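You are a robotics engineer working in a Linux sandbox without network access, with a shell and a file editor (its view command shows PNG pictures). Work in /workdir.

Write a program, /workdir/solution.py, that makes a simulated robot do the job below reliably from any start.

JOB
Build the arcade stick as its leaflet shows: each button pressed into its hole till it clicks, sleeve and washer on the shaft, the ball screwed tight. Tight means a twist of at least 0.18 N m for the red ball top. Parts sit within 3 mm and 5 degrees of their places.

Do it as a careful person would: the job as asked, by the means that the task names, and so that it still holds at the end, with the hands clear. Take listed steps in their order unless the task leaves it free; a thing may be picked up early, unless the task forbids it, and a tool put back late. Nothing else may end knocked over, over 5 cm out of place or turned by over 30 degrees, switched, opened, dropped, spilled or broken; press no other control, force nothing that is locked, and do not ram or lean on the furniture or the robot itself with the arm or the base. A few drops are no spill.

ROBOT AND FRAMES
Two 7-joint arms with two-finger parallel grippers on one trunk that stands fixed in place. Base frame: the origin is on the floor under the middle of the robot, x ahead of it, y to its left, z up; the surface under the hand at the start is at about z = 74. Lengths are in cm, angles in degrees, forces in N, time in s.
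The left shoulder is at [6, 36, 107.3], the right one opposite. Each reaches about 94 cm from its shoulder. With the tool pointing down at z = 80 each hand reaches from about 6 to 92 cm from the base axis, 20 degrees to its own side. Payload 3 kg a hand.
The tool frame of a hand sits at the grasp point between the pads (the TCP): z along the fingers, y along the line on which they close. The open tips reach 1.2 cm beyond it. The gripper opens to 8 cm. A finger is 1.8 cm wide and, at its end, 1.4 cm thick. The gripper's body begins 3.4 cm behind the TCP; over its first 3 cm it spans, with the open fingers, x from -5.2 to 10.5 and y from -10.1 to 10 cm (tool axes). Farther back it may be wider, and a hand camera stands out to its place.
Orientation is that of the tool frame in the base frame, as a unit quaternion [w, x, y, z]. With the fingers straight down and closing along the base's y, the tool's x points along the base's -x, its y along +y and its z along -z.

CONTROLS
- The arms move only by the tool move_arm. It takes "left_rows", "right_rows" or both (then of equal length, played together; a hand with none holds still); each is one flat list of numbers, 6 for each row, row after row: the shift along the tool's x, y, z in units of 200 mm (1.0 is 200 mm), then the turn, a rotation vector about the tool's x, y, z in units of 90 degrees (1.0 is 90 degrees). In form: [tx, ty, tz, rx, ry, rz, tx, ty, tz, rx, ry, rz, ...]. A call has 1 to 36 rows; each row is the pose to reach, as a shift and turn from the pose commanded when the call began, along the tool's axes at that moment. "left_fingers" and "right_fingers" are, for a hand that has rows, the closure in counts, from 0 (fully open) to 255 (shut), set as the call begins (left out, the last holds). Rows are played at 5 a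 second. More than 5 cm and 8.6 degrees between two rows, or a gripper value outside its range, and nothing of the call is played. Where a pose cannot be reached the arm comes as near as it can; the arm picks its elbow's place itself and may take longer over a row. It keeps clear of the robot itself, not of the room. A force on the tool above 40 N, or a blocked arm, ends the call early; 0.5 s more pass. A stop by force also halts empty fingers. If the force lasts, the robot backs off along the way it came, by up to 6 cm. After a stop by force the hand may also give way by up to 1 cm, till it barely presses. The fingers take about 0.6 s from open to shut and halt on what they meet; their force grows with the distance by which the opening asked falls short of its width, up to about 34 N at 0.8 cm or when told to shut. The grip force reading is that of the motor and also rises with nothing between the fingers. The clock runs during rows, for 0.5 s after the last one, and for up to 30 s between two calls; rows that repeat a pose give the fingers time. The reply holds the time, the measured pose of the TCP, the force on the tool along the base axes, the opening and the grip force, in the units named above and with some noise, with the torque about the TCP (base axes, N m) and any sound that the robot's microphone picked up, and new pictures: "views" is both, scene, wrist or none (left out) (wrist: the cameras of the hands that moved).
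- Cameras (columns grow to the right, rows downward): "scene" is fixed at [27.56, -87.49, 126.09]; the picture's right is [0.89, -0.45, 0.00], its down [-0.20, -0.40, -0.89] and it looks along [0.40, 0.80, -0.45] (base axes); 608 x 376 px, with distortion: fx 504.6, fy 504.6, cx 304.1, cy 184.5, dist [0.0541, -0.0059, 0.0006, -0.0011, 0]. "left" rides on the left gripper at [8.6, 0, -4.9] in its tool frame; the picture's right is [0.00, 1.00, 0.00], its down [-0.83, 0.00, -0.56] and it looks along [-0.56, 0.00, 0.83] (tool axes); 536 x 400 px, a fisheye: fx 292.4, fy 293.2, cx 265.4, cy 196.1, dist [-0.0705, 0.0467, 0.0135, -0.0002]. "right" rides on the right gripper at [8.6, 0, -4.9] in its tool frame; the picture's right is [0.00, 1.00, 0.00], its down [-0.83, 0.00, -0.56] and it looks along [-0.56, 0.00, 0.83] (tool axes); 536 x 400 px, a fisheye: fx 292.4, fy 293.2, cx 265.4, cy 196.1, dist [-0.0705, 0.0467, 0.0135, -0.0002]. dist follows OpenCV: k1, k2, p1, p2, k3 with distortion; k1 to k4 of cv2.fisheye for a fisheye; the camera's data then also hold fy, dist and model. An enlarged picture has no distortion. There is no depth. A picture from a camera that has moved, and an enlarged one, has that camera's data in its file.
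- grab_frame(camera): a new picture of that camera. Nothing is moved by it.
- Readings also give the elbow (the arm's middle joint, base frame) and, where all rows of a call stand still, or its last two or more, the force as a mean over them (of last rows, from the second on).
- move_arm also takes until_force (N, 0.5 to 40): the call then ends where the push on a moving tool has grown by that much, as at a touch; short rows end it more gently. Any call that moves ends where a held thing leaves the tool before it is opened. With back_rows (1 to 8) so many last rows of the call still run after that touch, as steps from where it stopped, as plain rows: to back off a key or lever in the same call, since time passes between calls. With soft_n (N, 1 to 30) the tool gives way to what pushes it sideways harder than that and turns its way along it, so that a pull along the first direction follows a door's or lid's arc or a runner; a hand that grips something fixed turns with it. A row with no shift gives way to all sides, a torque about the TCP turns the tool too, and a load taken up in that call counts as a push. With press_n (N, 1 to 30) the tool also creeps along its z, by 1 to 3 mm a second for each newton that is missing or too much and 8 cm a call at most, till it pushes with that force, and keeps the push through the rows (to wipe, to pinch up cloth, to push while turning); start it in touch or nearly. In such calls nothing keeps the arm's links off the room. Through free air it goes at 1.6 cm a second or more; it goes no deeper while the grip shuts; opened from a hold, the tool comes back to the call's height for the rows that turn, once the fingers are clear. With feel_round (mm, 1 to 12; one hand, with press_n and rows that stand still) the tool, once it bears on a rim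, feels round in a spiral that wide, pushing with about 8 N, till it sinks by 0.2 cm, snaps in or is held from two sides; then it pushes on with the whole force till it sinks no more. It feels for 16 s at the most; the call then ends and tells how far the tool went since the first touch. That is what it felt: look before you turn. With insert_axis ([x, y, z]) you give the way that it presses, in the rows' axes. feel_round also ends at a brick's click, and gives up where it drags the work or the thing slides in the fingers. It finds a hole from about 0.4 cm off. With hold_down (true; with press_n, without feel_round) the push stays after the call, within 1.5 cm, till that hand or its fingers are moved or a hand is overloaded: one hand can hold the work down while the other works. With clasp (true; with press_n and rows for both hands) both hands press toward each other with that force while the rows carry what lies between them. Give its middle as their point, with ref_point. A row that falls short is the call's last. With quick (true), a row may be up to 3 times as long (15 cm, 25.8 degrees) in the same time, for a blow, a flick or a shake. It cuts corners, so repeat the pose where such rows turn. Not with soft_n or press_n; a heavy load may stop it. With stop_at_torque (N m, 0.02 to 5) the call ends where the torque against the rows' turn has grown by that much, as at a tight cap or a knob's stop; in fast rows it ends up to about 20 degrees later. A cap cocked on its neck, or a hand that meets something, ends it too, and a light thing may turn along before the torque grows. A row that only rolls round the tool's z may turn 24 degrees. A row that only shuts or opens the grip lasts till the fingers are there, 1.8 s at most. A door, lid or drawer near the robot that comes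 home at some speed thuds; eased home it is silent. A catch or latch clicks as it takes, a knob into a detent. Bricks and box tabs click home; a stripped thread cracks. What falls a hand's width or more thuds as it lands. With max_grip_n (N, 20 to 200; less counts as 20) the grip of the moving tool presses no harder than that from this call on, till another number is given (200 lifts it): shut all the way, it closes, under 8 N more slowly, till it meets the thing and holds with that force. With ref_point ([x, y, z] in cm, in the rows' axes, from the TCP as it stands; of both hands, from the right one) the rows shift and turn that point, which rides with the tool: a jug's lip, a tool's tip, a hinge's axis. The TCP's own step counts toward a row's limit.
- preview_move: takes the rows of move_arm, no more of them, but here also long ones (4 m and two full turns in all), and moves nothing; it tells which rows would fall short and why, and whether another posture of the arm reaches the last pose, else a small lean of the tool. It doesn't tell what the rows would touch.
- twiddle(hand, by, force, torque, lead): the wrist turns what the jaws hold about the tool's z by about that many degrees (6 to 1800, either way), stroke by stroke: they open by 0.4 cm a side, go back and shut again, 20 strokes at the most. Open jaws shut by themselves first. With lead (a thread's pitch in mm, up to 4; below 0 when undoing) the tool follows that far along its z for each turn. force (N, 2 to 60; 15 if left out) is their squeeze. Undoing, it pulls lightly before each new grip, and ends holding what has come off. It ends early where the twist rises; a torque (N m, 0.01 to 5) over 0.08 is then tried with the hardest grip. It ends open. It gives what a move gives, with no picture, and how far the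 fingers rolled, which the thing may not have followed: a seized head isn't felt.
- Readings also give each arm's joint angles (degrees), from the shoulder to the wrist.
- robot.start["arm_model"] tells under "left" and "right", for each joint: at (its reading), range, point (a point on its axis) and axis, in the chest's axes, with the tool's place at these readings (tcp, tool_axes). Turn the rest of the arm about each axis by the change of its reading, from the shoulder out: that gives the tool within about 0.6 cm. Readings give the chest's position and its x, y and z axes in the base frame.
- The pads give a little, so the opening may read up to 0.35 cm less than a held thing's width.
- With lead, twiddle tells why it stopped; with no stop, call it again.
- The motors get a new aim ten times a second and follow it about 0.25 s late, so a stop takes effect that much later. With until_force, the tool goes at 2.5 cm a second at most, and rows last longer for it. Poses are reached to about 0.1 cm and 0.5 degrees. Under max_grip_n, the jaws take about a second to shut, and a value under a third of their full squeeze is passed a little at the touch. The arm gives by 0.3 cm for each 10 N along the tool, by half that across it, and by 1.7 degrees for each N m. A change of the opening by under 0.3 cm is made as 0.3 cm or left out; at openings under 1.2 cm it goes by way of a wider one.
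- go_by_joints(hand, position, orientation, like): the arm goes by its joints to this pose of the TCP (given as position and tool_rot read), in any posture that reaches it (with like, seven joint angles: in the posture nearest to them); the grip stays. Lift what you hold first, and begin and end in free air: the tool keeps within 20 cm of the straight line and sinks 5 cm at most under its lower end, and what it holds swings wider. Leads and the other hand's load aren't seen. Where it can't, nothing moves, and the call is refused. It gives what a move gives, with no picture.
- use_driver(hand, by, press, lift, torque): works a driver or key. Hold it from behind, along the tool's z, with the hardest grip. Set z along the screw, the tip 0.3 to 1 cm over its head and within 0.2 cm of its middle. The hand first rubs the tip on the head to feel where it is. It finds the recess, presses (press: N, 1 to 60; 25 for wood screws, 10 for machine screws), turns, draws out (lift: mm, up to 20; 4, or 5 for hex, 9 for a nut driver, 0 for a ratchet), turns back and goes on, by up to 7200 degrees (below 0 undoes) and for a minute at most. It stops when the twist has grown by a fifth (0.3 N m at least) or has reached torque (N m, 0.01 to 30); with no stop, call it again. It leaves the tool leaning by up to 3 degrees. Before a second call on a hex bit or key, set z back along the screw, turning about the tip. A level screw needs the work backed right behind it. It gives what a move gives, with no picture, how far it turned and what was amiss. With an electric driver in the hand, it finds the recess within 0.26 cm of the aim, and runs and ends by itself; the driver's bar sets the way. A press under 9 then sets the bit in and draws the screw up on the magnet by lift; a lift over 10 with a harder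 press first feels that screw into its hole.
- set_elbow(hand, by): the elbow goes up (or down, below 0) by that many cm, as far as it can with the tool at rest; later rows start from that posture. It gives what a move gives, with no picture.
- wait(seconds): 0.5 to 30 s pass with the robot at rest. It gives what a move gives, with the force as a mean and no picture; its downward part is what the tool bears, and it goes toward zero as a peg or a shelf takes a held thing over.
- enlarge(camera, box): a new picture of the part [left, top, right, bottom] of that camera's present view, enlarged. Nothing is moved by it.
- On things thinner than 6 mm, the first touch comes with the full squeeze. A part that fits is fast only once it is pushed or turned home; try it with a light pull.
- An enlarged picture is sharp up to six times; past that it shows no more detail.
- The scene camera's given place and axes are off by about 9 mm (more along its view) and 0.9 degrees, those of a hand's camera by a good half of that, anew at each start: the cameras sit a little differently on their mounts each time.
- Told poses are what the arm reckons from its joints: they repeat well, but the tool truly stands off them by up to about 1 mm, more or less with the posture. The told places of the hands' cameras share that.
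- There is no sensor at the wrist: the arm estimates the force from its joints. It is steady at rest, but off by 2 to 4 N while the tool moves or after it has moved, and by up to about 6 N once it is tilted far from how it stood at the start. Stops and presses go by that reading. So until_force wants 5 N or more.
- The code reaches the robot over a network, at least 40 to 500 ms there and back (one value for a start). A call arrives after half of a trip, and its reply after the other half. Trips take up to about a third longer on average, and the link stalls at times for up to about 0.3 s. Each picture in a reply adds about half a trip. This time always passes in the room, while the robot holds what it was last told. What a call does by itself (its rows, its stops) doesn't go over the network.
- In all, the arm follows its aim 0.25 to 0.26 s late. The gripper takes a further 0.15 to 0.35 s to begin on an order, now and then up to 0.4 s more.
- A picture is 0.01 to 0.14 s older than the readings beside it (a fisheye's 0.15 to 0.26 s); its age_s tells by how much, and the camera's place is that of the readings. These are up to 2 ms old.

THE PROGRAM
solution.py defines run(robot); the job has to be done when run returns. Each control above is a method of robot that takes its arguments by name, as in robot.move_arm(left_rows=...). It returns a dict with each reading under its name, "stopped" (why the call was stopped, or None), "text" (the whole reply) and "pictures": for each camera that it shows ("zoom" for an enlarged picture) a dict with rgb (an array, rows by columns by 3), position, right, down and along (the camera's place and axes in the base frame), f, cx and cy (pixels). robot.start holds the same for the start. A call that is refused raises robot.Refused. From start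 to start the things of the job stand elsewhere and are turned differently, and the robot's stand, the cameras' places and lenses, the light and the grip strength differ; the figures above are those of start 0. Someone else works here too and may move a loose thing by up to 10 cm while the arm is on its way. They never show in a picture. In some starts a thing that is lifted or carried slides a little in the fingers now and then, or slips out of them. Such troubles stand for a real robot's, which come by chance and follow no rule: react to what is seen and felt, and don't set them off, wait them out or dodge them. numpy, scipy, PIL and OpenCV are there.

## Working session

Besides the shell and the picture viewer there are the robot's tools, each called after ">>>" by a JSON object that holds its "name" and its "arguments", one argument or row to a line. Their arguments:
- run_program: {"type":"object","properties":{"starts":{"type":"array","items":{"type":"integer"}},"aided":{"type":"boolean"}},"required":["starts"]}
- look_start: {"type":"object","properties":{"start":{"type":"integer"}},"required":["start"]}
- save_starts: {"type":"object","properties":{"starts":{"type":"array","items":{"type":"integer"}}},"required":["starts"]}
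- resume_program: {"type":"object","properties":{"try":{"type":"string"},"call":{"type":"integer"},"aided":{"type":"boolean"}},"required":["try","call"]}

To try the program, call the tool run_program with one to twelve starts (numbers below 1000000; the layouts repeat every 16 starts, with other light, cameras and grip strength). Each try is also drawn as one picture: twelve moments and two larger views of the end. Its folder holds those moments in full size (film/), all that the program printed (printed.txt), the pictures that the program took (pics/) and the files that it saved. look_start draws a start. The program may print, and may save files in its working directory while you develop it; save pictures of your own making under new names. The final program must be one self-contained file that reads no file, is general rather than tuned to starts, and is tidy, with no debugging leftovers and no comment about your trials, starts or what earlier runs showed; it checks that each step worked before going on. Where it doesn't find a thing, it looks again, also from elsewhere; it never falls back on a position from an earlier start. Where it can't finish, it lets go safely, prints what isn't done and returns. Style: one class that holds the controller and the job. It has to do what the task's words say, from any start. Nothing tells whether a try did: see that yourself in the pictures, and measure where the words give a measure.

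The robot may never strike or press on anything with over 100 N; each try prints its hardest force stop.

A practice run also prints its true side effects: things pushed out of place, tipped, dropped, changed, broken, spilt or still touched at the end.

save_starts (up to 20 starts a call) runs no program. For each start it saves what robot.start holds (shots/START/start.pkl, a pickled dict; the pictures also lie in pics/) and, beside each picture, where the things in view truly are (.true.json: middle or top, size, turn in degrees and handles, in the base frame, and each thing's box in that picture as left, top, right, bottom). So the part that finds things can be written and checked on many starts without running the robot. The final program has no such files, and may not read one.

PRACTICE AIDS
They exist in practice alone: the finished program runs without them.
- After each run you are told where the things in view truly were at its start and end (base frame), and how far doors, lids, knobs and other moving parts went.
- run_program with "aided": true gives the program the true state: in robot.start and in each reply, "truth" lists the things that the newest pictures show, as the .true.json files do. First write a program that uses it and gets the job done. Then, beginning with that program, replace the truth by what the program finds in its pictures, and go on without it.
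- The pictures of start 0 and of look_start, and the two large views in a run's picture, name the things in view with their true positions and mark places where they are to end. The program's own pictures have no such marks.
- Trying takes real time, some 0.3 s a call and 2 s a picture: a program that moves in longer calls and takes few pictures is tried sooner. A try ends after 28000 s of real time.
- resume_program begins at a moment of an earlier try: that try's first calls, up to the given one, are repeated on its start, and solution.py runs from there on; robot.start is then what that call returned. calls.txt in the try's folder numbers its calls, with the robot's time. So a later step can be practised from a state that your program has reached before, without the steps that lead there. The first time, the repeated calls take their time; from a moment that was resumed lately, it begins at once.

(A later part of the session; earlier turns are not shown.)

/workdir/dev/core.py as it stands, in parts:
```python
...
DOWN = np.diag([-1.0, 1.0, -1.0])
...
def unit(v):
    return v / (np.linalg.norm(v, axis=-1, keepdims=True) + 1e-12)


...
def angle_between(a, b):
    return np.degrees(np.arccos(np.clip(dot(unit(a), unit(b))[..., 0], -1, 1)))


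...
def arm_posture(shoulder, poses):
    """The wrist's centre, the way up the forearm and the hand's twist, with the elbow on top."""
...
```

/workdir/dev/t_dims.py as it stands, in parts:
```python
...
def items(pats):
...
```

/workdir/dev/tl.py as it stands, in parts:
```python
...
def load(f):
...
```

```bash
cd /workdir && cat src/f_find.py && cat dev/log.py dev/res.py dev/ed.py dev/lg.sh
```

```text
    def track_case(self, hand):
        """Measures anew where the case stands, from where the camera is. Tells whether it could."""
        view = self.wide(hand)
        view.screens = self.screens(hand, held=True)
        frame, _, agree = fit_case([view], self.case, (0.6, 0.3, 0.15, 0.1), self.fitted)
        if agree < 0.6:
            frame, _, agree = fit_case([view], search_case(view)[1], (1, 0.5, 0.25, 0.12), self.fitted)
        if agree >= 0.6:
            self.case = frame
        return agree >= 0.6

    def measure_leaflet(self, views):
        for view in views:
            view.screens.pop()
        contrast, frame = find_leaflet(views, self.board)
        if contrast > 0.05:
            self.leaflet = Record(frame=frame - (0.3, 0, 0, 0), width=LEAFLET_WIDTH + 2)

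    # ------------------------------------------------------------ finding the parts

    def seat(self, name):
        """Where the middle of a part is once it is in place."""
        kind, _, place = PARTS[name]
        return on_frame(self.case, (*place, SHAPES[kind].seat))

    def in_place(self, thing):
        """Whether a part sits in its hole or on the shaft, be it not yet pressed or screwed home."""
        offset = thing.centre - self.seat(thing.name)
        highest = {'sleeve': 0.25, 'washer': 0.25}.get(thing.kind, 0.9)
        return np.hypot(*offset[:2]) < 0.35 and -0.4 < offset[2] < highest and thing.axis[2] > 0.975

    def floors(self, point):
        """The heights that a part near this point may rest on."""
        floors = []
        for frame, half in [(self.case, CASE_HALF), (self.board, BOARD_HALF)]:
            inside = np.min(half - np.abs(in_frame(frame, point)[:2]))
            if inside > -1.2:
                floors.append(frame[2])
            if inside > 1.2:
                return floors
        return floors + [TABLE]

    def guesses(self, kind, eye, point, poses_on):
        """The poses that a part may have that is seen in the direction of the point."""
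        def at_height(z):
            return eye + (point - eye) * (z - eye[2]) / (point[2] - eye[2])

        guesses = []
        for floor in (self.case[2], self.board[2], TABLE):
            spot = at_height(floor + SHAPES[kind].half)
            if floor in self.floors(spot):
                guesses += poses_on(kind, spot, floor)
        if kind in HOLE_RADIUS:
            holes = [name for name in PARTS if PARTS[name][0] in HOLE_RADIUS and name not in self.fitted]
            hooks = [self.seat(name) + 0.1 * Z for name in holes]
        else:
            hooks = [self.seat(kind)]
        if kind == 'washer':
            hooks += [on_frame(self.board, (*peg, PEG_SHOULDER)) for peg in PEGS]
        for hook in hooks:
            if off_line(hook + Z / 2, eye, point) < 2.5:
                guesses += [make_guess(hook + lift * Z, 0, 0, (0.3, 0.3, 0.5, 5, 5, 1), (eye - hook) * (1, 1, 0))
                            for lift in (0, 1.5)]
        return guesses

    def is_mistaken(self, view, fit, colour):
        """Whether a part of that colour that is in place already explains the picture better."""
        for name in self.fitted:
            seat = self.seat(name)
            if PARTS[name][1] == colour and off_line(seat, view.eye, fit.centre) < 1.2:
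                seated = Record(kind=PARTS[name][0], **vars(make_guess(seat, 0, 0, (0.2, 0.2, 0.1, 1, 1, 1))))
                if fit_part(view, seated).score > fit.score:
                    return True
        return False

    def has_moved(self, hand, thing):
        """Whether the camera shows that a part has left the place where it was seen."""
        view = self.close_up(hand, thing.centre, 4)
        guess = make_guess(thing.centre, angle_between(thing.axis, Z), heading_of(thing.axis),
                           (0.3, 0.3, 0.1, 1, 1, 3))
        fit = best_fit(view, make_patch(view, thing.centre), thing.kind, [guess])
        if fit.share > 0.5:
            return np.linalg.norm(fit.centre - thing.centre) > 0.5
        coloured, shown = colour_share(view, thing, PARTS[thing.name][1])
        return shown > 0.5 and coloured < 0.3

    def identify(self, hand, point, colour):
        """Finds in an enlarged picture which part of this colour is at the point, and how it lies."""
        view = self.close_up(hand, point, 4)
        patch, best = make_patch(view, point), NOT_SEEN
        for poses_on in (resting_poses, leaning_poses):
            for name, (kind, its_colour, _) in PARTS.items():
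                if its_colour == colour and name not in self.fitted:
                    fit = best_fit(view, patch, kind, self.guesses(kind, view.eye, point, poses_on))
                    if fit.score > best.score and colour_share(view, fit, colour)[0] > 0.4:
                        best = Record(name=name, **vars(fit))
            if best.share > 0.55:
                break
        if best.share < 0.42 or self.is_mistaken(view, best, colour):
            return None
        if best.kind in ('sleeve', 'washer') and best.axis[2] < 0:
            best.axis = -best.axis
        if best.kind == 'ball':
            best.bore = find_bore(view, best.centre)
            best.axis = Z if best.bore is None else best.bore
        self.loose[best.name], self.last_seen[best.name] = best, best.centre
        return best

    def known_places(self, colour):
        """The middles of the parts of this colour that are accounted for, and whether all of them are."""
        names = [name for name in PARTS if PARTS[name][1] == colour]
        places = [self.seat(name) if name in self.fitted else self.loose[name].centre
                  for name in names if name in self.fitted or name in self.loose]
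        return places, len(places) == len(names)

    def scan(self, hand, on_plate=False):
        """Brings the list of loose parts up to date with what the camera sees of the table or plate."""
        view = self.wide(hand)
        for name, thing in list(self.loose.items()):
            coloured, shown = colour_share(view, thing, PARTS[name][1])
            if shown > 0.8 and coloured < 0.15 and np.linalg.norm(thing.centre - view.eye) < 35:
                del self.loose[name]
        middle = np.append(self.board[:2], 0.5 + (self.case[2] if on_plate else TABLE))
        grid = flat_grid(middle, X, Y, np.arange(-36, 36, 0.25), np.arange(-62, 62, 0.25))
        shown = visible(view, grid) & (np.linalg.norm(grid - view.eye, axis=2) < 46)
        images = dict.fromkeys(COLOURS, colours_at(view, grid))
        holes = []
        if on_plate:
            shown &= np.all(np.abs(in_frame(self.case, grid)[..., :2]) < CASE_HALF + 1, axis=2)
            images['white'] = images['white'] * 112 / np.percentile(images['white'][shown], 65)
            holes = [on_frame(self.case, place) for _, _, place in PARTS.values()]
        for colour, image in images.items():
            if self.known_places(colour)[1]:
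                continue
            for spot in colour_spots(grid, image, shown, colour):
                places, complete = self.known_places(colour)
                places += holes if colour == 'black' else []
                if not complete and all(off_line(place, view.eye, spot) > 2 for place in places):
                    sight = spot - view.eye
                    self.identify(hand, spot + 1.2 * sight / sight[2], colour)

    def search(self, names):
        """Looks over the table, from one place after another, till these parts are found."""
        stops = [on_frame(self.board, point) for point in SEARCH_POINTS]
        lead = self.last_seen.get(names[0])
        if lead is not None:
            stops = [lead] + sorted(stops, key=lambda stop: np.linalg.norm(stop - lead))
        for stop in stops:
            if all(name in self.loose for name in names):
                break
            hand = 'left' if stop[1] > 0 else 'right'
            self.look_at(hand, stop, 27, 75, opening=8)
            self.scan(hand)
            if self.case[2] in self.floors(stop) and self.track_case(hand):
                self.scan(hand, on_plate=True)

    def inspect(self, name):
        """Looks at a part from close by, from where it is best taken. Gives the hand and the part."""
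        for _ in range(4):
            self.search([name])
            if name not in self.loose:
                break
            thing = self.loose[name]
            if self.in_place(thing):
                hand, bearing = self.hand_for_seat(thing), None
            else:
                grasp = self.plan_grasp(thing, SIDE)
                hand, bearing = grasp.hand, grasp.pose[3] + 180
            self.look_at(hand, thing.centre, 15, 58, bearing, 5)
            self.scan(hand)
            if self.loose.get(name) is thing:
                del self.loose[name]
                seen = self.identify(hand, thing.centre, PARTS[name][1])
                if seen and seen.name == name:
                    return hand, seen
        raise RuntimeError('it is not to be found')

    def look_for_bore(self, hand, ball):
        """Looks at the ball from all sides till the bore shows. If it never does, it is underneath."""
        bearing = self.pose(hand)[3] + 180
        for step in (0, 90, 180, 270):
            if ball.bore is not None:
                break
            self.look_at(hand, ball.centre, 15, 38, bearing - SIDE[hand] * step)
            ball = self.identify(hand, ball.centre, 'red')
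            if not ball or ball.name != 'ball':
                raise RuntimeError('it is no longer where it was')
        return ball

    def show_bore(self):
        """Holds the ball sideways for the other hand's camera to measure where its bore points."""
        held, hand = self.held, self.held.hand
        point = on_frame(self.board, (FREE_STRIP + 3, 4 * SIDE[hand], 12))
        sideways = poses_with(point, held.centre, [90.0, -90.0], SIDE[hand] * np.array([74, -74]))
        self.go_to_best(hand, sideways, np.zeros(2))
        self.check_grip()
        poses, eyes, cost = self.viewpoints(OTHER[hand], point, 20, (-60, -55, -45))
        askew = angle_between(eyes - point, tool_axes(self.pose(hand))[:, 2])
        self.go_to_best(OTHER[hand], poses, cost + askew / 3, 8)
        view = self.close_up(OTHER[hand], point, 4)
        guess = make_guess(point, 0, 0, (0.3, 0.3, 0.3, 1, 1, 1), point - view.eye)
        fit = best_fit(view, make_patch(view, point), 'ball', [guess])
        axis = find_bore(view, fit.centre) if fit.share > 0.4 else None
        held.sure = axis is not None
        if held.sure:
            held.axis = axis @ tool_axes(self.pose(hand))

import pickle, time, traceback
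np.set_printoptions(precision=2, suppress=True, linewidth=220)
LOG = open('log.txt', 'w')
def log(*a): print(*a, file=LOG, flush=True)
TN = {'sleeve': 'shaft sleeve', 'washer': 'red dust washer', 'ball': 'red ball top'}
def tname(n): return TN.get(n, n.replace(' button', ' arcade button'))
class Rec:
    def __init__(s, robot):
        s.r = robot; s.start = robot.start; s.Refused = robot.Refused; s.tag = ''; s.n = 0; s.b = None; s.truth = {}; s.calls = 0
        s.upd(robot.start)
    def upd(s, rep):
        for t in rep.get('truth') or []: s.truth[t['name']] = t
    def __getattr__(s, k):
        f = getattr(s.r, k)
        def call(**kw):
            rep = f(**kw); s.upd(rep); s.calls += 1
            if k == 'preview_move' and 'every row' not in rep['text']: log('   preview:', rep['text'][:160])
            if k == 'move_arm' and (rep['stopped'] or 'heard' in rep['text']):
                h = 'left' if 'left_rows' in kw else 'right'
                log('   #%d' % s.calls, 'stopped:', rep['stopped'], [l for l in rep['text'].split('\n') if 'heard' in l], np.array(rep[h + '_position']), np.array(rep[h + '_contact_force']), rep[h + '_width'])
            if k == "twiddle": log("   #%d twiddle" % s.calls, rep['stopped'], np.array(rep[kw["hand"] + "_position"]), np.array(rep[kw["hand"] + "_torque"]))
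            if k in ('grab_frame', 'enlarge'):
                h = kw['camera']; b = s.b
                state = {k: v for k, v in vars(b).items() if k not in ('robot', 'now', 'mount', 'cameras', 'troubles')}
                pickle.dump(dict(pic=rep['pictures'][h if k == 'grab_frame' else 'zoom'], truth=rep.get('truth'), hand=h, tag=s.tag, args=getattr(s, 'args', None),
                                 now={k: v for k, v in b.now.items() if k not in ('pictures', 'truth')}, state=state),
                            open('p%03d_%s_%s.pkl' % (s.n, s.tag, 'w' if k == 'grab_frame' else 'z'), 'wb')); s.n += 1
            return rep
        return call
def terr(r, name, c, axis):
    t = r.truth.get(tname(name))
    return '' if not t else 'ERR %s tilt %.0f/%.0f' % (c - t['centre'], angle_between(axis, Z), t['tilt'])
def wrapm(name, after=None):
    f = getattr(Builder, name)
    def g(self, *a, **k):
        r = self.robot; old = r.tag; r.tag = name; r.args = [x for x in a if isinstance(x, (str, np.ndarray))]
        try: out = f(self, *a, **k)
        except Exception as e:
            log('%.0f #%d %s raised %r' % (self.now['t'], r.calls, name, e)); raise
        finally: r.tag = old
        log('%.0f #%d p%d %s' % (self.now['t'], r.calls, r.n - 1, name), after(self, out, *a) if after else '')
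        return out
    setattr(Builder, name, g)
def a_id(b, o, hand, point, colour):
    return '%s none at %s' % (colour, point) if o is None else '%s %s share %.2f score %.0f tilt %.0f hd %.0f %s' % (o.name, o.centre, o.share, o.score, angle_between(o.axis, Z), heading_of(o.axis), terr(b.robot, o.name, o.centre, o.axis))
def a_held(b, o):
    h = b.held; p = b.pose(h.hand); A = tool_axes(p); t = b.robot.truth.get(tname(h.name))
    return '%s sure %s c %s a %s w %.2f %s' % (h.name, h.sure, h.centre, h.axis, b.width(h.hand), terr(b.robot, h.name, p[:3] + A @ h.centre, A @ h.axis))
def a_case(b, o, *a):
    t = b.robot.truth.get('arcade stick case'); return '%s %s' % (b.case, '' if not t else 'ERR %s' % (b.case[:2] - t['centre'][:2]))
for n, a in [('identify', a_id), ('look_at_held', a_held), ('track_case', lambda b, o, *a: '%s %s' % (o, a_case(b, o))), ('calibrate', a_case), ('scan', lambda b, o, h, *a: '%s %d' % (h, len(b.loose))),
             ('measure_leaflet', lambda b, o, v: b.leaflet), ('pick', lambda b, o, h, t: '%s %s %s' % (h, b.pose(h), a_held(b, o))),
             ('touch', lambda b, o, p, off: '%s depth %.2f' % (np.array(off), o)), ('lower', lambda b, o, h, g, f, *a: '%s goal %s short %.2f F %s' % (h, g, o, np.array(b.now[h + '_contact_force']))),
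             ('has_moved', lambda b, o, *a: o), ('catch_thread', lambda b, o: o), ('mount', lambda b, o: o), ('set_down', None), ('press', None), ('fit', lambda b, o, n: '======= %s cpu %.0f' % (n, time.process_time()))]:
    if hasattr(Builder, n): wrapm(n, a)
def run(robot):
    r = Rec(robot); b = r.b = Builder(r)
    try: b.build()
    except Exception: print(traceback.format_exc()[-900:])
    print('t %.0f cpu %.0f' % (b.now['t'], time.process_time()))
for n, a in [('show_bore', a_held), ('screw', lambda b, o, h: b.tight)]: wrapm(n, a)
def restore(robot, pkl, start):
    r = Rec(robot); st = pickle.load(open('/workdir/shots/%d/start.pkl' % start, 'rb'))
    b = r.b = Builder(Record(start=st, Refused=robot.Refused)); b.robot = r
    vars(b).update(pickle.load(open('/workdir/runs/' + pkl, 'rb'))['state'])
    b.now = robot.wait(seconds=0.5)
    return b
def short(rep): return [l for l in rep['text'].split('\n') if not l.startswith(('left_', 'right_', 'chest', 't:'))]
def sub(f, a, b, n=1):
    f = '/workdir/src/' + f if '/' not in f else f
    s = open(f).read(); assert s.count(a) >= 1, (f, a); open(f, 'w').write(s.replace(a, b) if n == 0 else s.replace(a, b, n))
def between(f, a, b, new):
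    f = '/workdir/src/' + f if '/' not in f else f
    s = open(f).read(); i = s.index(a); j = s.index(b, i) if b else len(s); open(f, 'w').write(s[:i] + new + s[j:])
#!/bin/bash
# lg.sh run pattern-after
sed -n "/$2/,\$p" runs/$1/log.txt | sed 's/stopped in row [0-9]* ([a-z]* hand): //; s/; the commanded pose.*got//; s/; the commanded pose is now the measured one//; s/the force on the tool changed by as much as was asked/FORCE/' | grep -v "stopped: FORCE\| scan " | cut -c1-${4:-170} | head -${3:-40}
```

```bash
cd /workdir && cat src/c_view.py src/d_part.py
```

```text
# ---------------------------------------------------------------- pictures


def make_view(picture):
    """A picture with its camera: eye, axes (right, down, along as columns) and lens."""
    axes = np.stack([picture['right'], picture['down'], picture['along']], axis=1)
    return Record(image=cv2.GaussianBlur(picture['rgb'].astype(np.float32), (0, 0), 0.7),
                  eye=np.array(picture['position'], float),
                  axes=Rotation.from_matrix(axes).as_matrix(),
                  focal=np.array([picture['f'], picture.get('fy', picture['f'])]),
                  middle=np.array([picture['cx'], picture['cy']]),
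                  bend=picture['dist'] if picture.get('model') == 'fisheye' else None,
                  screens=[])


def corrected(view, error):
    """The view with its camera shifted and turned along its own axes."""
    eye = view.eye + view.axes @ error[:3]
    axes = view.axes @ Rotation.from_rotvec(error[3:], degrees=True).as_matrix()
    return Record(**{**vars(view), 'eye': eye, 'axes': axes})


def project(view, points):
    local = (points - view.eye) @ view.axes
    if view.bend is None:
        return view.middle + view.focal * local[..., :2] / np.maximum(local[..., 2:], 0.01)
    angle = np.minimum(np.arctan2(np.hypot(local[..., :1], local[..., 1:2]), local[..., 2:]), 1.4)
    bent = angle * np.polyval([*view.bend[::-1], 1], angle ** 2)
    return view.middle + view.focal * unit(local[..., :2]) * bent


def visible(view, points):
    pixels = project(view, points)
    inside = np.all((pixels > 3) & (pixels < np.array(view.image.shape[1::-1]) - 4), axis=-1)
    return inside & ~blocked(view.eye, points, view.screens)


def sample(image, pixels):
    return cv2.remap(image, pixels.astype(np.float32), None, cv2.INTER_LINEAR,
                     borderMode=cv2.BORDER_REPLICATE)


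def colours_at(view, grid):
    return sample(view.image, project(view, grid))


def flat_grid(origin, down, right, rows, columns):
    """Points of a plane, laid out as the pixels of an image."""
    return origin + rows[:, None, None] * down + columns[None, :, None] * right


FAINT_EDGE = 12.0


def find_edges(view, points, tangents, span, dark_left):
    """Looks up to span cm across each expected edge for the real one.

    Gives its pixel, its normal in the picture and its weight as a measurement. With dark_left only
    edges count that are darker on the left of their tangent.
    """
    pixels = project(view, points)
    along = unit(project(view, points + 0.01 * tangents) - pixels)
    normals = along @ np.array([[0, 1], [-1, 0]])
    scale = view.focal[0] / np.linalg.norm(points - view.eye, axis=1)
    step = np.maximum(max(span / 12, 0.015) * scale, 0.25)
    offsets = np.arange(-18, 19)
    across = pixels[:, None] + (step[:, None] * offsets)[..., None] * normals[:, None]
    strip = sum(sample(view.image, across + (shift * scale[:, None] * along)[:, None])
                for shift in np.linspace(-0.08, 0.08, 5)) / 5
    slope = cv2.GaussianBlur(np.gradient(strip, axis=1), (9, 1), 1.5)[:, 5:-5]
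    strength = np.maximum(slope.mean(axis=2), 0) if dark_left else np.linalg.norm(slope, axis=2)
    strength *= (scale / step)[:, None] / np.sqrt(strip.mean(axis=(1, 2)) + 10)[:, None]
    peaks = (strength[:, 1:-1] >= strength[:, :-2]) & (strength[:, 1:-1] > strength[:, 2:])
    nearness = np.exp(-(offsets[6:-6] * (step / scale)[:, None] / span) ** 2)
    best = (strength[:, 1:-1] * peaks * nearness).argmax(axis=1) + 1
    before, top, after = (strength[np.arange(len(best)), best + i] for i in (-1, 0, 1))
    fine = np.clip(0.5 * (after - before) / np.maximum(2 * top - before - after, 1e-6), -1, 1)
    found = pixels + ((best - 13 + fine) * step)[:, None] * normals
    weight = peaks.any(axis=1) * top ** 2 / (top ** 2 + FAINT_EDGE ** 2)
    return Record(pixels=found, normals=normals / scale[:, None], weight=weight)


def edge_misfit(view, points, edges):
    """How far, in cm across the line of sight, the points lie from the edges found for them."""
    return dot(project(view, points) - edges.pixels, edges.normals)[:, 0]


def robust(misfit, edges, spread):
    """Residuals for least squares that give little say to weak edges and to wrong ones."""
    return edges.weight * np.sign(misfit) * np.sqrt(np.log1p((misfit / spread) ** 2))


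def best_match(image, template):
    """Correlation, and the row and column of the template's middle, where it fits best."""
    scores = cv2.matchTemplate(image.astype(np.float32), template.astype(np.float32),
                               cv2.TM_CCOEFF_NORMED)
    where = np.unravel_index(np.argmax(scores), scores.shape)
    return scores[where], np.array(where) + (np.array(template.shape) - 1) // 2


# ---------------------------------------------------------------- the case and the leaflet


def ring(middle, radius, count):
    angles = np.linspace(0, 2 * np.pi, count, endpoint=False)
    return np.array(middle) + radius * np.stack([np.cos(angles), np.sin(angles)], axis=1)


def plate_outlines(filled=()):
    """The dark shapes on the plate, as polygons that run anticlockwise: open holes and arrows."""
    shapes = [ring(place, HOLE_RADIUS[kind], 24) for name, (kind, _, place) in PARTS.items()
              if kind in HOLE_RADIUS and name not in filled]
    arrow = np.array([(3.2, -0.41), (4.02, 0), (3.2, 0.41)])
    return shapes + [SHAFT + arrow @ turn(Z, angle)[:2, :2].T for angle in range(0, 360, 45)]


def plate_edges(filled):
    """Points and tangents, in the case's frame, of edges that are dark on their left."""
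    points, tangents = [], []
    for shape in plate_outlines(filled) + [np.array(GREY_PRINT[::-1], float)]:
        for a, b in zip(shape, np.roll(shape, -1, axis=0)):
            count = int(np.linalg.norm(b - a) / 0.8) + 1
            points += [a + (b - a) * (i + 0.5) / count for i in range(count)]
            tangents += [unit(b - a)] * count
    return np.array(points), np.array(tangents)


def plate_image(scale):
    """The plate's brightness seen from above, with rows along x and columns along y."""
    fine = 4 * scale
    image = np.full((2 * CASE_HALF * fine).astype(int), 0.4, np.float32)
    for shape, shade in [(np.array(GREY_PRINT), 1.0)] + [(s, 0.1) for s in plate_outlines()] \
            + [(ring(SHAFT, 1.15, 16), 0.3)]:
        cv2.fillPoly(image, [((shape + CASE_HALF) * fine)[:, ::-1].astype(np.int32)], shade)
    return cv2.resize(image, None, fx=0.25, fy=0.25, interpolation=cv2.INTER_AREA)


def search_case(view):
    """The frame of the case as this wide view suggests it, and how well the plate's print fits."""
    template, cells = plate_image(2), np.arange(-45, 45, 0.5)
    middle = np.array([65.0, 0.0, PLATE])

    def match(yaw):
        axes = turn(Z, yaw)
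        grid = flat_grid(middle, axes[:, 0], axes[:, 1], cells, cells)
        grey = colours_at(view, grid).mean(axis=2)
        grey[~visible(view, grid)] = np.median(grey)
        score, (row, column) = best_match(grey, template)
        return score, np.append(grid[row, column] + axes @ (0.25, 0.25, 0), yaw)

    rough = max(map(match, range(-180, 180, 10)), key=lambda found: found[0])[1][3]
    return max(map(match, rough + np.arange(-6, 7, 2)), key=lambda found: found[0])


def fit_case(views, frame, spans, filled=(), calibrate=False):
    """Fits the plate's edges to the views of one camera, and with calibrate that camera as well.

    Gives the case's frame, the camera's error and the share of the edges in sight that agree.
    """
    points, tangents = plate_edges(filled)
    state = np.zeros(10 if calibrate else 4)
    leeway = np.array([5, 5, 0.02 if calibrate else 0.2, 10, 0.15, 0.15, 0.15, 0.2, 0.2, 0.2])

    def scene(state):
        cameras = [corrected(view, state[4:]) for view in views] if calibrate else views
        return cameras, on_frame(frame + state[:4], points)

    def misfits(state):
        cameras, world = scene(state)
        return [edge_misfit(camera, world[shown], edges)
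                for camera, (shown, edges) in zip(cameras, found)]

    def residuals(state, spread):
        terms = [robust(misfit, edges, spread) for misfit, (_, edges) in zip(misfits(state), found)]
        return np.concatenate(terms + [state / leeway[:len(state)]])

    for span in spans:
        cameras, world = scene(state)
        ways = tangents @ turn(Z, frame[3] + state[3])[:, :2].T
        found = []
        for camera in cameras:
            shown = visible(camera, world)
            if shown.sum() < 30:
                return frame, np.zeros(6), 0.0
            found.append((shown, find_edges(camera, world[shown], ways[shown], span, True)))
        state = least_squares(residuals, state, args=(span / 4,), max_nfev=25).x
    agree = [(np.abs(misfit) < 0.08) & (edges.weight > 0.3)
             for misfit, (_, edges) in zip(misfits(state), found)]
    return frame + state[:4], state[4:], min(share.mean() for share in agree)


def find_leaflet(views, board):
    """The frame of the middle of the leaflet's lower edge, where paper meets wood, and its contrast."""
    rows, columns = np.arange(12.5, 27, 0.25), np.arange(-36, 36.1, 0.5)
    window = np.pad(np.ones(int(2 * LEAFLET_WIDTH) + 1), 8, constant_values=-1.0)[None]
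    best = -np.inf, None
    for yaw in board[3] + np.arange(-12, 12.5, 1.0):
        axes = turn(Z, yaw)
        grid = flat_grid(np.append(board[:2], TABLE), axes[:, 0], axes[:, 1], rows, columns)
        steps, counts = 0, 1e-6
        for view in views:
            image, shown = colours_at(view, grid), visible(view, grid)
            saturation = np.ptp(image, axis=2) / np.maximum(image.max(axis=2), 45)
            shown = shown[:-2] & shown[2:]
            steps, counts = steps + (saturation[:-2] - saturation[2:] - 0.05) * shown, counts + shown
        scores = cv2.filter2D(np.clip(steps / counts, -0.1, 0.15), -1, window / window.size,
                              borderType=cv2.BORDER_CONSTANT)
        row, column = np.unravel_index(scores.argmax(), scores.shape)
        if scores.max() > best[0]:
            best = scores.max(), np.append(grid[row + 1, column], yaw)
    return best


# ---------------------------------------------------------------- the shapes of the parts


def button_shape(body):
    flange, cap = body + 0.183, body - 0.226
    return Record(outline=[(-1.29, body - 0.19), (-1.0, body), (0.51, body), (0.511, flange),
                           (0.74, flange), (0.85, cap), (1.2, cap), (1.3, cap - 0.4)],
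                  rims=[(-1.29, body - 0.19), (-1.0, body), (0.511, flange), (0.74, flange),
                        (0.85, cap + 0.06), (1.2, cap)],
                  radius=flange, half=1.3, lying=(83, flange - 0.07),
                  mounted=[(flange, 0.4), (cap, CAP_HEIGHT)], seat=CAP_HEIGHT - 1.3,
                  let_go=(0.4, 0.6, 0.8), push=(15, 0.4), taken=0.33, lean=35,
                  grip=0.65, across=(0, -0.45, 0.45), depths=(0.4, 0.65, 0.9, 1.1, 1.3, 1.42, 1.55))


# Every part is round about an axis that points up when it is in place. outline and rims (the
# circles that show as edges) are (height above the middle, radius); lying is the tilt and the
# height of the middle on its side; mounted is (radius, height above the plate).
SHAPES = {
    'large': button_shape(1.467),
    'small': button_shape(1.162),
    'sleeve': Record(outline=[(-1.36, 0.62), (-1.25, 0.647), (1.25, 0.647), (1.36, 0.62)],
                     rims=[(-1.355, 0.62), (1.355, 0.62), (-1.36, 0.465), (1.36, 0.465)],
                     radius=0.65, half=1.35, lying=(90, 0.65), mounted=[(0.65, 2.7)], seat=1.35,
                     let_go=(3.0, 3.3, 3.7), push=(7, 0.3), taken=0.6, lean=45,
                     grip=0.6, across=(0, -0.3, 0.3, -0.55, 0.55), depths=(0.3, 0.55, 0.8)),
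    'washer': Record(outline=[(-0.07, 1.9), (0.07, 1.9)],
                     rims=[(-0.07, 1.9), (0.07, 1.9), (0.07, 0.726), (-0.07, 0.726)],
                     radius=1.9, half=0.07, lying=None, mounted=[(1.9, 0.2)], seat=0.07,
                     let_go=(1.0, 1.4), push=(7, 0.3), taken=0.6, lean=10,
                     grip=0.0, across=(0,), depths=(0.3, 0.6, 0.9, 1.4)),
    'ball': Record(radius=1.742, half=1.58, lying=None, mounted=[(1.75, 6.2)], seat=4.3,
                   let_go=(4.4,), push=(6, 0.2), taken=0.22, lean=0,
                   grip=0.0, across=(0,), depths=(0.2, 0.5, 0.8)),
}


def part_edges(kind, centre, axis, eye):
    """Points, 0.2 cm apart, and tangents of the edges that the part shows to the eye."""
    shape, sight = SHAPES[kind], eye - centre
    if kind == 'ball':
        axis, ratio = unit(sight), shape.radius / np.linalg.norm(sight)
        shape = Record(outline=[], rims=[shape.radius * np.array([ratio, np.sqrt(1 - ratio ** 2)])])
    side = unit(np.cross(axis, sight + 1e-4 * np.array([1, 2, 3])))
    front = np.cross(side, axis)
    points, tangents = [], []
    for height, radius in shape.rims:
        outward = ring((0, 0), 1, int(radius * 31)) @ np.array([front, side])
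        points.append(centre + height * axis + radius * outward)
        tangents.append(np.cross(axis, outward))
    for (z0, r0), (z1, r1) in zip(shape.outline, shape.outline[1:]):
        grazing = (r0 + (r1 - r0) / (z1 - z0) * (sight @ axis - z0)) / max(sight @ front, 1e-6)
        if z1 - z0 > 0.2 and abs(grazing) < 0.9:
            count = int((z1 - z0) / 0.2)
            share = (np.arange(count)[:, None] + 0.5) / count
            for sign in (-1, 1):
                outward = grazing * front + sign * np.sqrt(1 - grazing ** 2) * side
                way = (z1 - z0) * axis + (r1 - r0) * outward
                points.append(centre + z0 * axis + r0 * outward + share * way)
                tangents.append(np.tile(unit(way), (count, 1)))
    points, tangents = np.vstack(points), np.vstack(tangents)
    if not shape.outline:
        return points, tangents
    rays = (points - centre)[:, None] + np.linspace(0.1, 4, 50)[:, None] * unit(eye - points)[:, None]
    limit = np.interp(rays @ axis, *np.transpose(shape.outline), left=0, right=0)
    hidden = np.any(np.linalg.norm(np.cross(rays, axis), axis=2) < limit - 0.02, axis=1)
    return points[~hidden], tangents[~hidden]


def height_over_floor(kind, level):
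    """How high a part's middle is when it touches a floor; level is the z of its axis."""
    if kind == 'ball':
        return np.where(level > 0.97, SHAPES[kind].half, SHAPES[kind].radius)
    heights, radii = np.transpose(SHAPES[kind].outline)
    level = np.clip(level, -1, 1)[..., None]
    return np.max(radii * np.sqrt(1 - level ** 2) - heights * level, axis=-1)


def standing_room(thing):
    """The upright cylinder (x, y, radius, top) that a loose thing stays within."""
    shape = SHAPES[thing.kind]
    reach = 0 if thing.kind == 'ball' else shape.half * np.hypot(*thing.axis[:2])
    return (thing.centre[0], thing.centre[1], np.hypot(shape.radius, 0.8 * reach) + 0.1,
            thing.centre[2] + height_over_floor(thing.kind, -thing.axis[2]) + 0.1)


# ---------------------------------------------------------------- finding the parts

# Hue range, least and most saturation, least and most brightness, with the plate's grey at 160.
COLOURS = {
    'red': (345, 372, 0.33, 1, 35, 999),
    'orange': (13, 32, 0.66, 1, 60, 999),
    'yellow': (38, 62, 0.62, 1, 60, 999),
    'green': (105, 142, 0.5, 1, 30, 999),
    'blue': (205, 236, 0.55, 1, 40, 999),
    'purple': (255, 295, 0.35, 1, 35, 999),
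    'white': (0, 360, 0, 0.16, 135, 999),
    'black': (0, 360, 0, 0.24, 0, 100),
}
NOT_SEEN = Record(share=0, score=-np.inf)


def colour_mask(image, colour):
    first, last, pale, vivid, dark, bright = COLOURS[colour]
    hue, _, value = cv2.split(cv2.cvtColor(image, cv2.COLOR_RGB2HSV))
    saturation = np.ptp(image, axis=2) / np.maximum(value, 45)
    return ((hue - first) % 360 <= last - first) & (pale <= saturation) & (saturation <= vivid) \
        & (dark <= value) & (value <= bright)


def disc_sum(image, radius):
    """For a map with four cells to the cm, the sums over discs of this radius."""
    cells = np.arange(-16, 17) / 4
    return cv2.filter2D(image.astype(np.float32), -1, 1.0 * (np.hypot(cells, cells[:, None]) <= radius),
                        borderType=cv2.BORDER_CONSTANT)


def colour_spots(grid, image, shown, colour):
    """The points of a map, the likeliest first, that are the middle of a part-sized patch of colour."""
    mask = colour_mask(image, colour) & shown
    core = 0.55 if colour == 'black' else 0.8
    around = [disc_sum(layer, 3.9) - disc_sum(layer, 2.9) for layer in (mask, shown)]
    scores = disc_sum(mask, core) / (16 * np.pi * core ** 2) - around[0] / np.maximum(around[1], 60)
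    spots = []
    while scores.max() > 0.5 and len(spots) < 5:
        spot = peak = grid[np.unravel_index(scores.argmax(), scores.shape)]
        for _ in range(3):
            spot = grid[mask & (np.linalg.norm(grid - spot, axis=2) < 2.3)].mean(axis=0)
        scores[np.linalg.norm(grid - (spot + peak) / 2, axis=2) < 2.8] = 0
        spots.append(spot)
    return spots


def colour_share(view, part, colour):
    """How much of what lies just inside a part's edges has the colour, and how much is in sight."""
    points = part_edges(part.kind, part.centre, part.axis, view.eye)[0]
    points = part.centre + 0.75 * (points - part.centre)
    shown = visible(view, points)
    mask = colour_mask(colours_at(view, points[None]), colour)[0]
    return (mask & shown).sum() / max(shown.sum(), 1), shown.mean()


def make_patch(view, point):
    """The surroundings of a point, seen squarely at a fixed scale, and their edges by direction."""
    forward = unit(point - view.eye)
    right = unit(np.cross(view.axes[:, 1], forward))
    cells = np.arange(-80, 81) / 20
    grid = flat_grid(point, np.cross(forward, right), right, cells, cells)
    image = cv2.GaussianBlur(view.image, (0, 0), view.focal[0] / np.linalg.norm(point - view.eye) / 40)
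    image = sample(image, project(view, grid))
    shown = visible(view, grid)
    down, across = np.gradient(np.sqrt(image + 10), axis=(0, 1))
    slopes = [np.linalg.norm(across * np.cos(a) + down * np.sin(a), axis=2)
              for a in np.radians(np.arange(0, 180, 15))]
    edges = [np.maximum(slope - slopes[i - 6], 0) * shown for i, slope in enumerate(slopes)]
    edges = [cv2.dilate((edge / (edge + 0.35)).astype(np.float32), None) for edge in edges]
    camera = Record(eye=view.eye, axes=np.stack([right, np.cross(forward, right), forward], axis=1),
                    focal=20 * np.linalg.norm(point - view.eye), middle=80, bend=None)
    return Record(image=image, grid=grid, shown=shown, camera=camera,
                  edges=np.pad(np.where(shown, edges, 0.25), ((0, 0), (30, 30), (30, 30))))


def slide_part(patch, kind, guess, reach):
    """Shifts a guessed pose across the patch, by up to reach cm, to where its edges fit best."""
    camera, span = patch.camera, int(20 * reach)
    points, tangents = part_edges(kind, guess.centre, guess.axis, camera.eye)
    pixels = project(camera, points)
    along = project(camera, points + 0.01 * tangents) - pixels
    bins = np.round((heading_of(along) + 90) / 15).astype(int) % 12
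    corners = np.clip(np.round(pixels).astype(int), 0, 160) + 30 - span
    scores = sum(patch.edges[b, row:row + 2 * span + 1, column:column + 2 * span + 1] - 0.3
                 for b, (column, row) in zip(bins, corners))
    best = np.unravel_index(scores.argmax(), scores.shape)
    pixel = project(camera, guess.centre) + np.array(best[::-1]) - span
    ray = camera.axes @ np.append(pixel - camera.middle, camera.focal)
    centre = camera.eye + ray * ((guess.centre - camera.eye) @ guess.plane) / (ray @ guess.plane)
    return scores[best] - guess.doubt, Record(**{**vars(guess), 'centre': centre, 'kind': kind})


def fit_part(view, guess):
    """Refines a pose on the edges of the view, within the guess's leeway along its frame's axes.

    The result has a share (of its edges that were found) and a score (which grows with their length).
    """
    def moved(state, points):
        rotation = Rotation.from_rotvec(guess.frame @ state[3:], degrees=True).as_matrix()
        return guess.centre + guess.frame @ state[:3] + points @ rotation.T, rotation

    def residuals(state, spread):
        misfit = edge_misfit(view, moved(state, body)[0], edges)
        return np.append(robust(misfit, edges, spread), state / guess.leeway)

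    state = np.zeros(6)
    for span in (0.3, 0.2, 0.13, 0.09, 0.06):
        centre, rotation = moved(state, np.zeros(3))
        points, tangents = part_edges(guess.kind, centre, rotation @ guess.axis, view.eye)
        shown = visible(view, points)
        if shown.sum() < 15:
            return NOT_SEEN
        body = (points[shown] - centre) @ rotation
        edges = find_edges(view, points[shown], tangents[shown], span, False)
        state = least_squares(residuals, state, args=(span / 2,), max_nfev=8, x_scale=guess.leeway).x
    support = edges.weight * np.exp(-(edge_misfit(view, moved(state, body)[0], edges) / 0.05) ** 2)
    centre, rotation = moved(state, np.zeros(3))
    return Record(kind=guess.kind, centre=centre, axis=rotation @ guess.axis, share=support.mean(),
                  score=np.sum(support - 0.3) - guess.doubt)


def make_guess(centre, tilt, heading, leeway, plane=Z, doubt=0):
    """A pose to try. It may slide within the plane of that normal; doubt is taken off its score."""
    frame = turn(Z, heading)
    return Record(centre=centre, axis=frame @ turn(Y, tilt) @ Z, frame=frame, plane=plane,
                  leeway=np.array(leeway), doubt=doubt)


def resting_poses(kind, point, floor):
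    """Guesses for a part that rests on the floor near the point."""
    shape = SHAPES[kind]
    guesses = [make_guess(np.append(point[:2], floor + shape.half), tilt, 0, (1, 1, 0.05, 0.3, 0.3, 1))
               for tilt in ((0, 180) if kind in HOLE_RADIUS else (0,))]
    if shape.lying:
        tilt, height = shape.lying
        guesses += [make_guess(np.append(point[:2], floor + height), tilt, heading, (1, 1, 0.05, 1, 1, 15))
                    for heading in range(0, 180 if kind == 'sleeve' else 360, 15)]
    return guesses


def leaning_poses(kind, point, floor):
    """Guesses for a part that leans on something near the point, or is stuck in a hole."""
    tilts = {'ball': (), 'washer': (15, 35), 'sleeve': (20, 45, 70)}.get(kind, (20, 42, 64, 105, 130, 158))
    return [make_guess(np.append(point[:2], floor + height_over_floor(kind, np.cos(np.radians(tilt)))),
                       tilt, heading, (1, 1, 0.6, 15, 15, 15), doubt=8)
            for tilt in tilts for heading in range(0, 360, 30)]


def best_fit(view, patch, kind, guesses, reach=1.4):
    """The best pose that the most promising of the guesses lead to."""
    slid = sorted((slide_part(patch, kind, guess, reach) for guess in guesses), key=lambda s: -s[0])
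    fits = [fit_part(view, guess) for _, guess in slid[:4]]
    return max(fits, key=lambda fit: fit.score, default=NOT_SEEN)


BORE_CONTRAST = 0.08


def find_bore(view, centre):
    """The ball's axis, which points away from its bore, or None if the view doesn't show the bore."""
    sight = unit(view.eye - centre)
    side = unit(np.cross(sight, (0.1, 0.2, 1)))
    across = np.stack(combinations(*[np.arange(-75, 76, 1.5)] * 2), axis=1)
    across = across[np.linalg.norm(across, axis=1) < 74]
    turns = Rotation.from_rotvec(across @ np.array([side, np.cross(sight, side)]), degrees=True)
    ways, first = turns.apply(sight), turns.apply(side)
    spokes = np.einsum('kj,jni->nki', ring((0, 0), 1, 12), np.array([first, np.cross(ways, first)]))
    inner, outer = (colours_at(view, centre + height * ways[:, None] + radius * spokes)
                    for height, radius in [(BORE_HEIGHT, 0.22), (BORE_HEIGHT + 0.07, 0.4)])
    darker, greyer = (np.log((np.maximum(outer @ mix, 0) + 10) / (np.maximum(inner @ mix, 0) + 10))
                      for mix in [(1, 0.5, 0.5), (1, -1, 0)])
    scores = np.sort(np.minimum(darker, greyer), axis=1)[:, :8].mean(axis=1)
    scores *= visible(view, centre + 1.7 * ways)
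    if scores.max() < BORE_CONTRAST:
        return None
    return -unit(np.maximum(scores - 0.7 * scores.max(), 0) @ ways)
```

```bash
cd /workdir && ls runs | tail -15; tail -30 runs/024_start34/log.txt | cut -c1-200; echo; tail -12 runs/024_start34/printed.txt; tail -3 runs/024_start34/calls.txt | cut -c1-200; python3 -c "
import pickle
s=pickle.load(open('shots/34/start.pkl','rb'))
for h in ('left','right'):
    m=s['arm_model'][h]
    for k,v in m.items(): print(h,k,v)
"
```

```text
021_start29
022_start20
023_start20
024_start32
024_start33
024_start34
024_start39
024_start40
024_start41
024_start43
024_start46
024_start47
024_start51
024_start52
024_start56
553 #295 p85 identify orange button [ 64.06 -13.71  79.87] share 0.89 score 83 tilt 0 hd -149 ERR [ 0.06 -0.01  0.07] tilt 0/0
   #298 stopped: None ['heard: snap'] [ 64.11 -13.73  82.25] [-4.3 -3.2 15.4] 0.0
562 #298 p85 lower right goal [ 64.05 -13.71  81.45 -40.     0.     0.  ] short 0.80 F [-4.3 -3.2 15.4]
564 #299 p85 press 
564 #299 p85 fit ======= orange button cpu 50
569 #302 p86 scan right 4
569 #303 p87 identify purple button [ 48.95 -39.38  75.43] share 0.71 score 64 tilt 180 hd -6 ERR [0.05 0.02 0.13] tilt 180/180
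579 #306 p88 has_moved False
583 #307 p88 lower right goal [ 48.57 -39.38  76.57   0.   -35.     0.  ] short -0.04 F [ 1.8 -1.5 -0.6]
587 #309 p88 pick right [ 48.5  -39.37  79.53  -0.27 -35.02  -0.27] purple button sure True c [ 0.31 -0.    1.12] a [0.57 0.   0.82] w 2.81 ERR [-0.01  0.02  0.13] tilt 180/180
587 #309 p88 mount False
587 #309 set_down raised RuntimeError('the right hand finds no way there')
590 #310 p88 mount False
590 #310 set_down raised RuntimeError('the right hand finds no way there')
594 #311 p88 mount False
594 #311 set_down raised RuntimeError('the right hand finds no way there')
598 #312 p88 mount False
598 #312 set_down raised RuntimeError('the right hand finds no way there')
598 #312 p88 mount False
598 #312 set_down raised RuntimeError('the right hand finds no way there')
598 #312 p88 mount False
598 #312 set_down raised RuntimeError('the right hand finds no way there')
598 #312 p88 mount False
598 #312 set_down raised RuntimeError('the right hand finds no way there')
598 #312 p88 mount False
598 #312 set_down raised RuntimeError('the right hand finds no way there')
598 #312 fit raised RuntimeError('the purple button could not be fitted')
598 #312 set_down raised RuntimeError('the right hand finds no way there')
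598 #312 set_down raised RuntimeError('the right hand finds no way there')
598 #312 set_down raised RuntimeError('the right hand finds no way there')

purple button: the right hand finds no way there
purple button: the right hand finds no way there
purple button: the right hand finds no way there
purple button: the right hand finds no way there
purple button: the right hand finds no way there
purple button: the right hand finds no way there
Stopped: the purple button could not be fitted.
Withdrawing: the right hand finds no way there.
Withdrawing: the right hand finds no way there.
Withdrawing: the right hand finds no way there.
Not done: purple button, sleeve, washer, ball.
t 598 cpu 73
310 590.2 s move_arm
311 594.1 s move_arm
312 598.2 s move_arm
left at [20.15, -1.14, 4.98, 115.05, 0.1, 66.05, 25.09]
left range [[-164.0, 164.0], [-99.0, 99.0], [-164.0, 164.0], [6.0, 174.0], [-164.0, 164.0], [-33.0, 179.0], [-209.0, 119.0]]
left point [[6.0, 36.0, 0.0], [6.0, 36.0, 0.0], [5.41, 36.22, 31.59], [12.88, 32.71, 31.76], [47.69, 16.4, 23.73], [47.69, 16.4, 23.73], [55.67, 12.67, 13.03]]
left axis [[0.0, 0.0, -1.0], [0.3444, 0.9388, 0.0], [0.0186, -0.0068, -0.9998], [0.4247, 0.9054, 0.0017], [-0.8279, 0.3875, 0.4055], [0.424, 0.9057, 0.0001], [-0.0005, 0.0001, 1.0]]
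left slides [False, False, False, False, False, False, False]
left tcp [55.67, 12.66, 3.03]
left tool_axes [[-1.0, 0.0, -0.0005], [0.0, 1.0, -0.0001], [0.0005, -0.0001, -1.0]]
right at [2.37, -15.7, 4.72, 138.69, 1.59, 56.94, 6.01]
right range [[-164.0, 164.0], [-99.0, 99.0], [-164.0, 164.0], [6.0, 174.0], [-164.0, 164.0], [-33.0, 179.0], [-209.0, 119.0]]
right point [[6.0, -36.0, 0.0], [6.0, -36.0, 0.0], [-2.55, -36.35, 30.42], [5.33, -35.35, 32.65], [41.79, -31.24, 18.63], [41.79, -31.24, 18.63], [50.55, -30.3, 7.94]]
right axis [[0.0, 0.0, 1.0], [-0.0413, 0.9991, 0.0], [-0.2704, -0.0112, 0.9627], [-0.1203, 0.9925, -0.0223], [0.8337, 0.0888, -0.545], [-0.1054, 0.9944, 0.0009], [0.0006, 0.001, -1.0]]
right slides [False, False, False, False, False, False, False]
right tcp [50.56, -30.29, -2.06]
right tool_axes [[-1.0, -0.0006, -0.0006], [-0.0006, 1.0, 0.001], [0.0006, 0.001, -1.0]]
```

```bash
cd /workdir && cat dev/t_plan.py | head -50; cat > dev/t_j5.py <<'E'
import glob,pickle,sys
sys.path.insert(0,'dev')
exec(open('dev/core.py').read())
np.set_printoptions(precision=1,suppress=True,linewidth=200)
R=[]
for f in sorted(glob.glob('runs/02[14]_*/p*.pkl')):
    d=pickle.load(open(f,'rb')); h=d['hand']; n=d['now']
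    sh=d['state']['shoulder'][h]
    pos=np.array(n[h+'_position']); A=Rotation.from_quat(np.roll(n[h+'_tool_rot'],-1)).as_matrix()
    ang=Rotation.from_matrix(A@DOWN).as_euler('ZYX',degrees=True)
    pose=np.append(pos,ang)[None]
    wrist,fore,tw=arm_posture(sh,pose)
    along=A[:,2]; link=unit(wrist[0]-(pos-20.7*along))
    j5=angle_between(np.cross(along,link),np.cross(Z,wrist[0]-sh))
    j6=angle_between(-fore[0],along)
    q=n[h+'_joint angles']
    R.append([j5,j6,abs(q[4]),q[5],*pose[0],d['tag']=='has_moved'])
R=np.array(R,float); np.save('dev/j5.npy',R)
for lo,hi in [(0,30),(30,60),(60,80),(80,100),(100,125),(125,181)]:
    m=(R[:,0]>=lo)&(R[:,0]<hi)
    if m.any(): print(lo,hi,m.sum(),'grasps',int(R[m,-1].sum()),'real j5 pct',np.percentile(R[m,2],[5,50,95,100]),'real j6',np.percentile(R[m,3],[0,5,50]))
print(R[R[:,2]>100][:30])
E
python3 dev/t_j5.py
```

```text
exec(open('dev/tl.py').read())
d,b,v=load(sorted(glob.glob(sys.argv[1]+'/p*.pkl'))[-1]); th=b.loose[sys.argv[2]]; print(th.centre,b.leaflet,b.case)
w=b.grasps(th)
for hand in SIDE:
    sl=b.slack(hand,w.poses); ok=np.where((sl>-1.5)&(w.cost<99))[0]
    if not len(ok): continue
    G=np.concatenate([b.gaps(hand,w.poses[ok[i:i+200]],w.opening[ok[i:i+200]],th)[:,:4] for i in range(0,len(ok),200)])
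    m=np.minimum(G.min(1),sl[ok]/2)
    for i in np.argsort(-m)[:8]: print(hand,w.poses[ok[i]],'slack %.2f'%sl[ok[i]],G[i],w.opening[ok[i]].round(1),(th.centre+0.65*Z-w.poses[ok[i],:3])@tool_axes(w.poses[ok[i]]))
0 30 1886 grasps 120 real j5 pct [ 1.2 16.4 38.5 68.1] real j6 [-18.6  26.1  47.3]
30 60 100 grasps 13 real j5 pct [ 4.9 34.6 59.8 64.9] real j6 [-23.   -2.3  41.2]
60 80 13 grasps 4 real j5 pct [  7.   54.4  89.8 100.1] real j6 [-5.8 -3.   8.5]
80 100 10 grasps 7 real j5 pct [ 66.   78.1 101.1 103.5] real j6 [-20.8  -7.3  28.2]
100 125 4 grasps 0 real j5 pct [ 90.8 105.  124.9 128.1] real j6 [-21.6 -14.5  31.2]
125 181 3 grasps 3 real j5 pct [144.7 161.3 161.3 161.3] real j6 [14.6 16.3 31.9]
[[103.8  45.9 103.1  25.9  52.   -0.7  86.6  80.3 -60.   -0.4   0. ]
 [ 95.1  41.5 103.5  40.9  46.2  -0.5  79.3  88.6  50.    0.1   1. ]
 [164.4  15.6 142.9  31.9  48.6 -39.4  79.8   0.4 -35.   -0.4   1. ]
 [161.5  13.3 161.3  14.6  52.2 -32.4  79.3   8.3 -35.    0.    1. ]
 [160.3  38.1 161.3  41.6  57.5 -27.   79.6 179.2  55.2  -0.    1. ]
 [117.5  35.2 128.1  40.1  51.1   1.3  77.7 109.6  50.3  -0.6   0. ]
 [103.7  45.7 107.   36.6  52.1  -0.5  86.8  80.  -60.   -0.2   0. ]
 [ 68.3  26.4 100.1  50.2  56.5  -2.7  79.2  82.3 -35.1  -0.    1. ]]
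```

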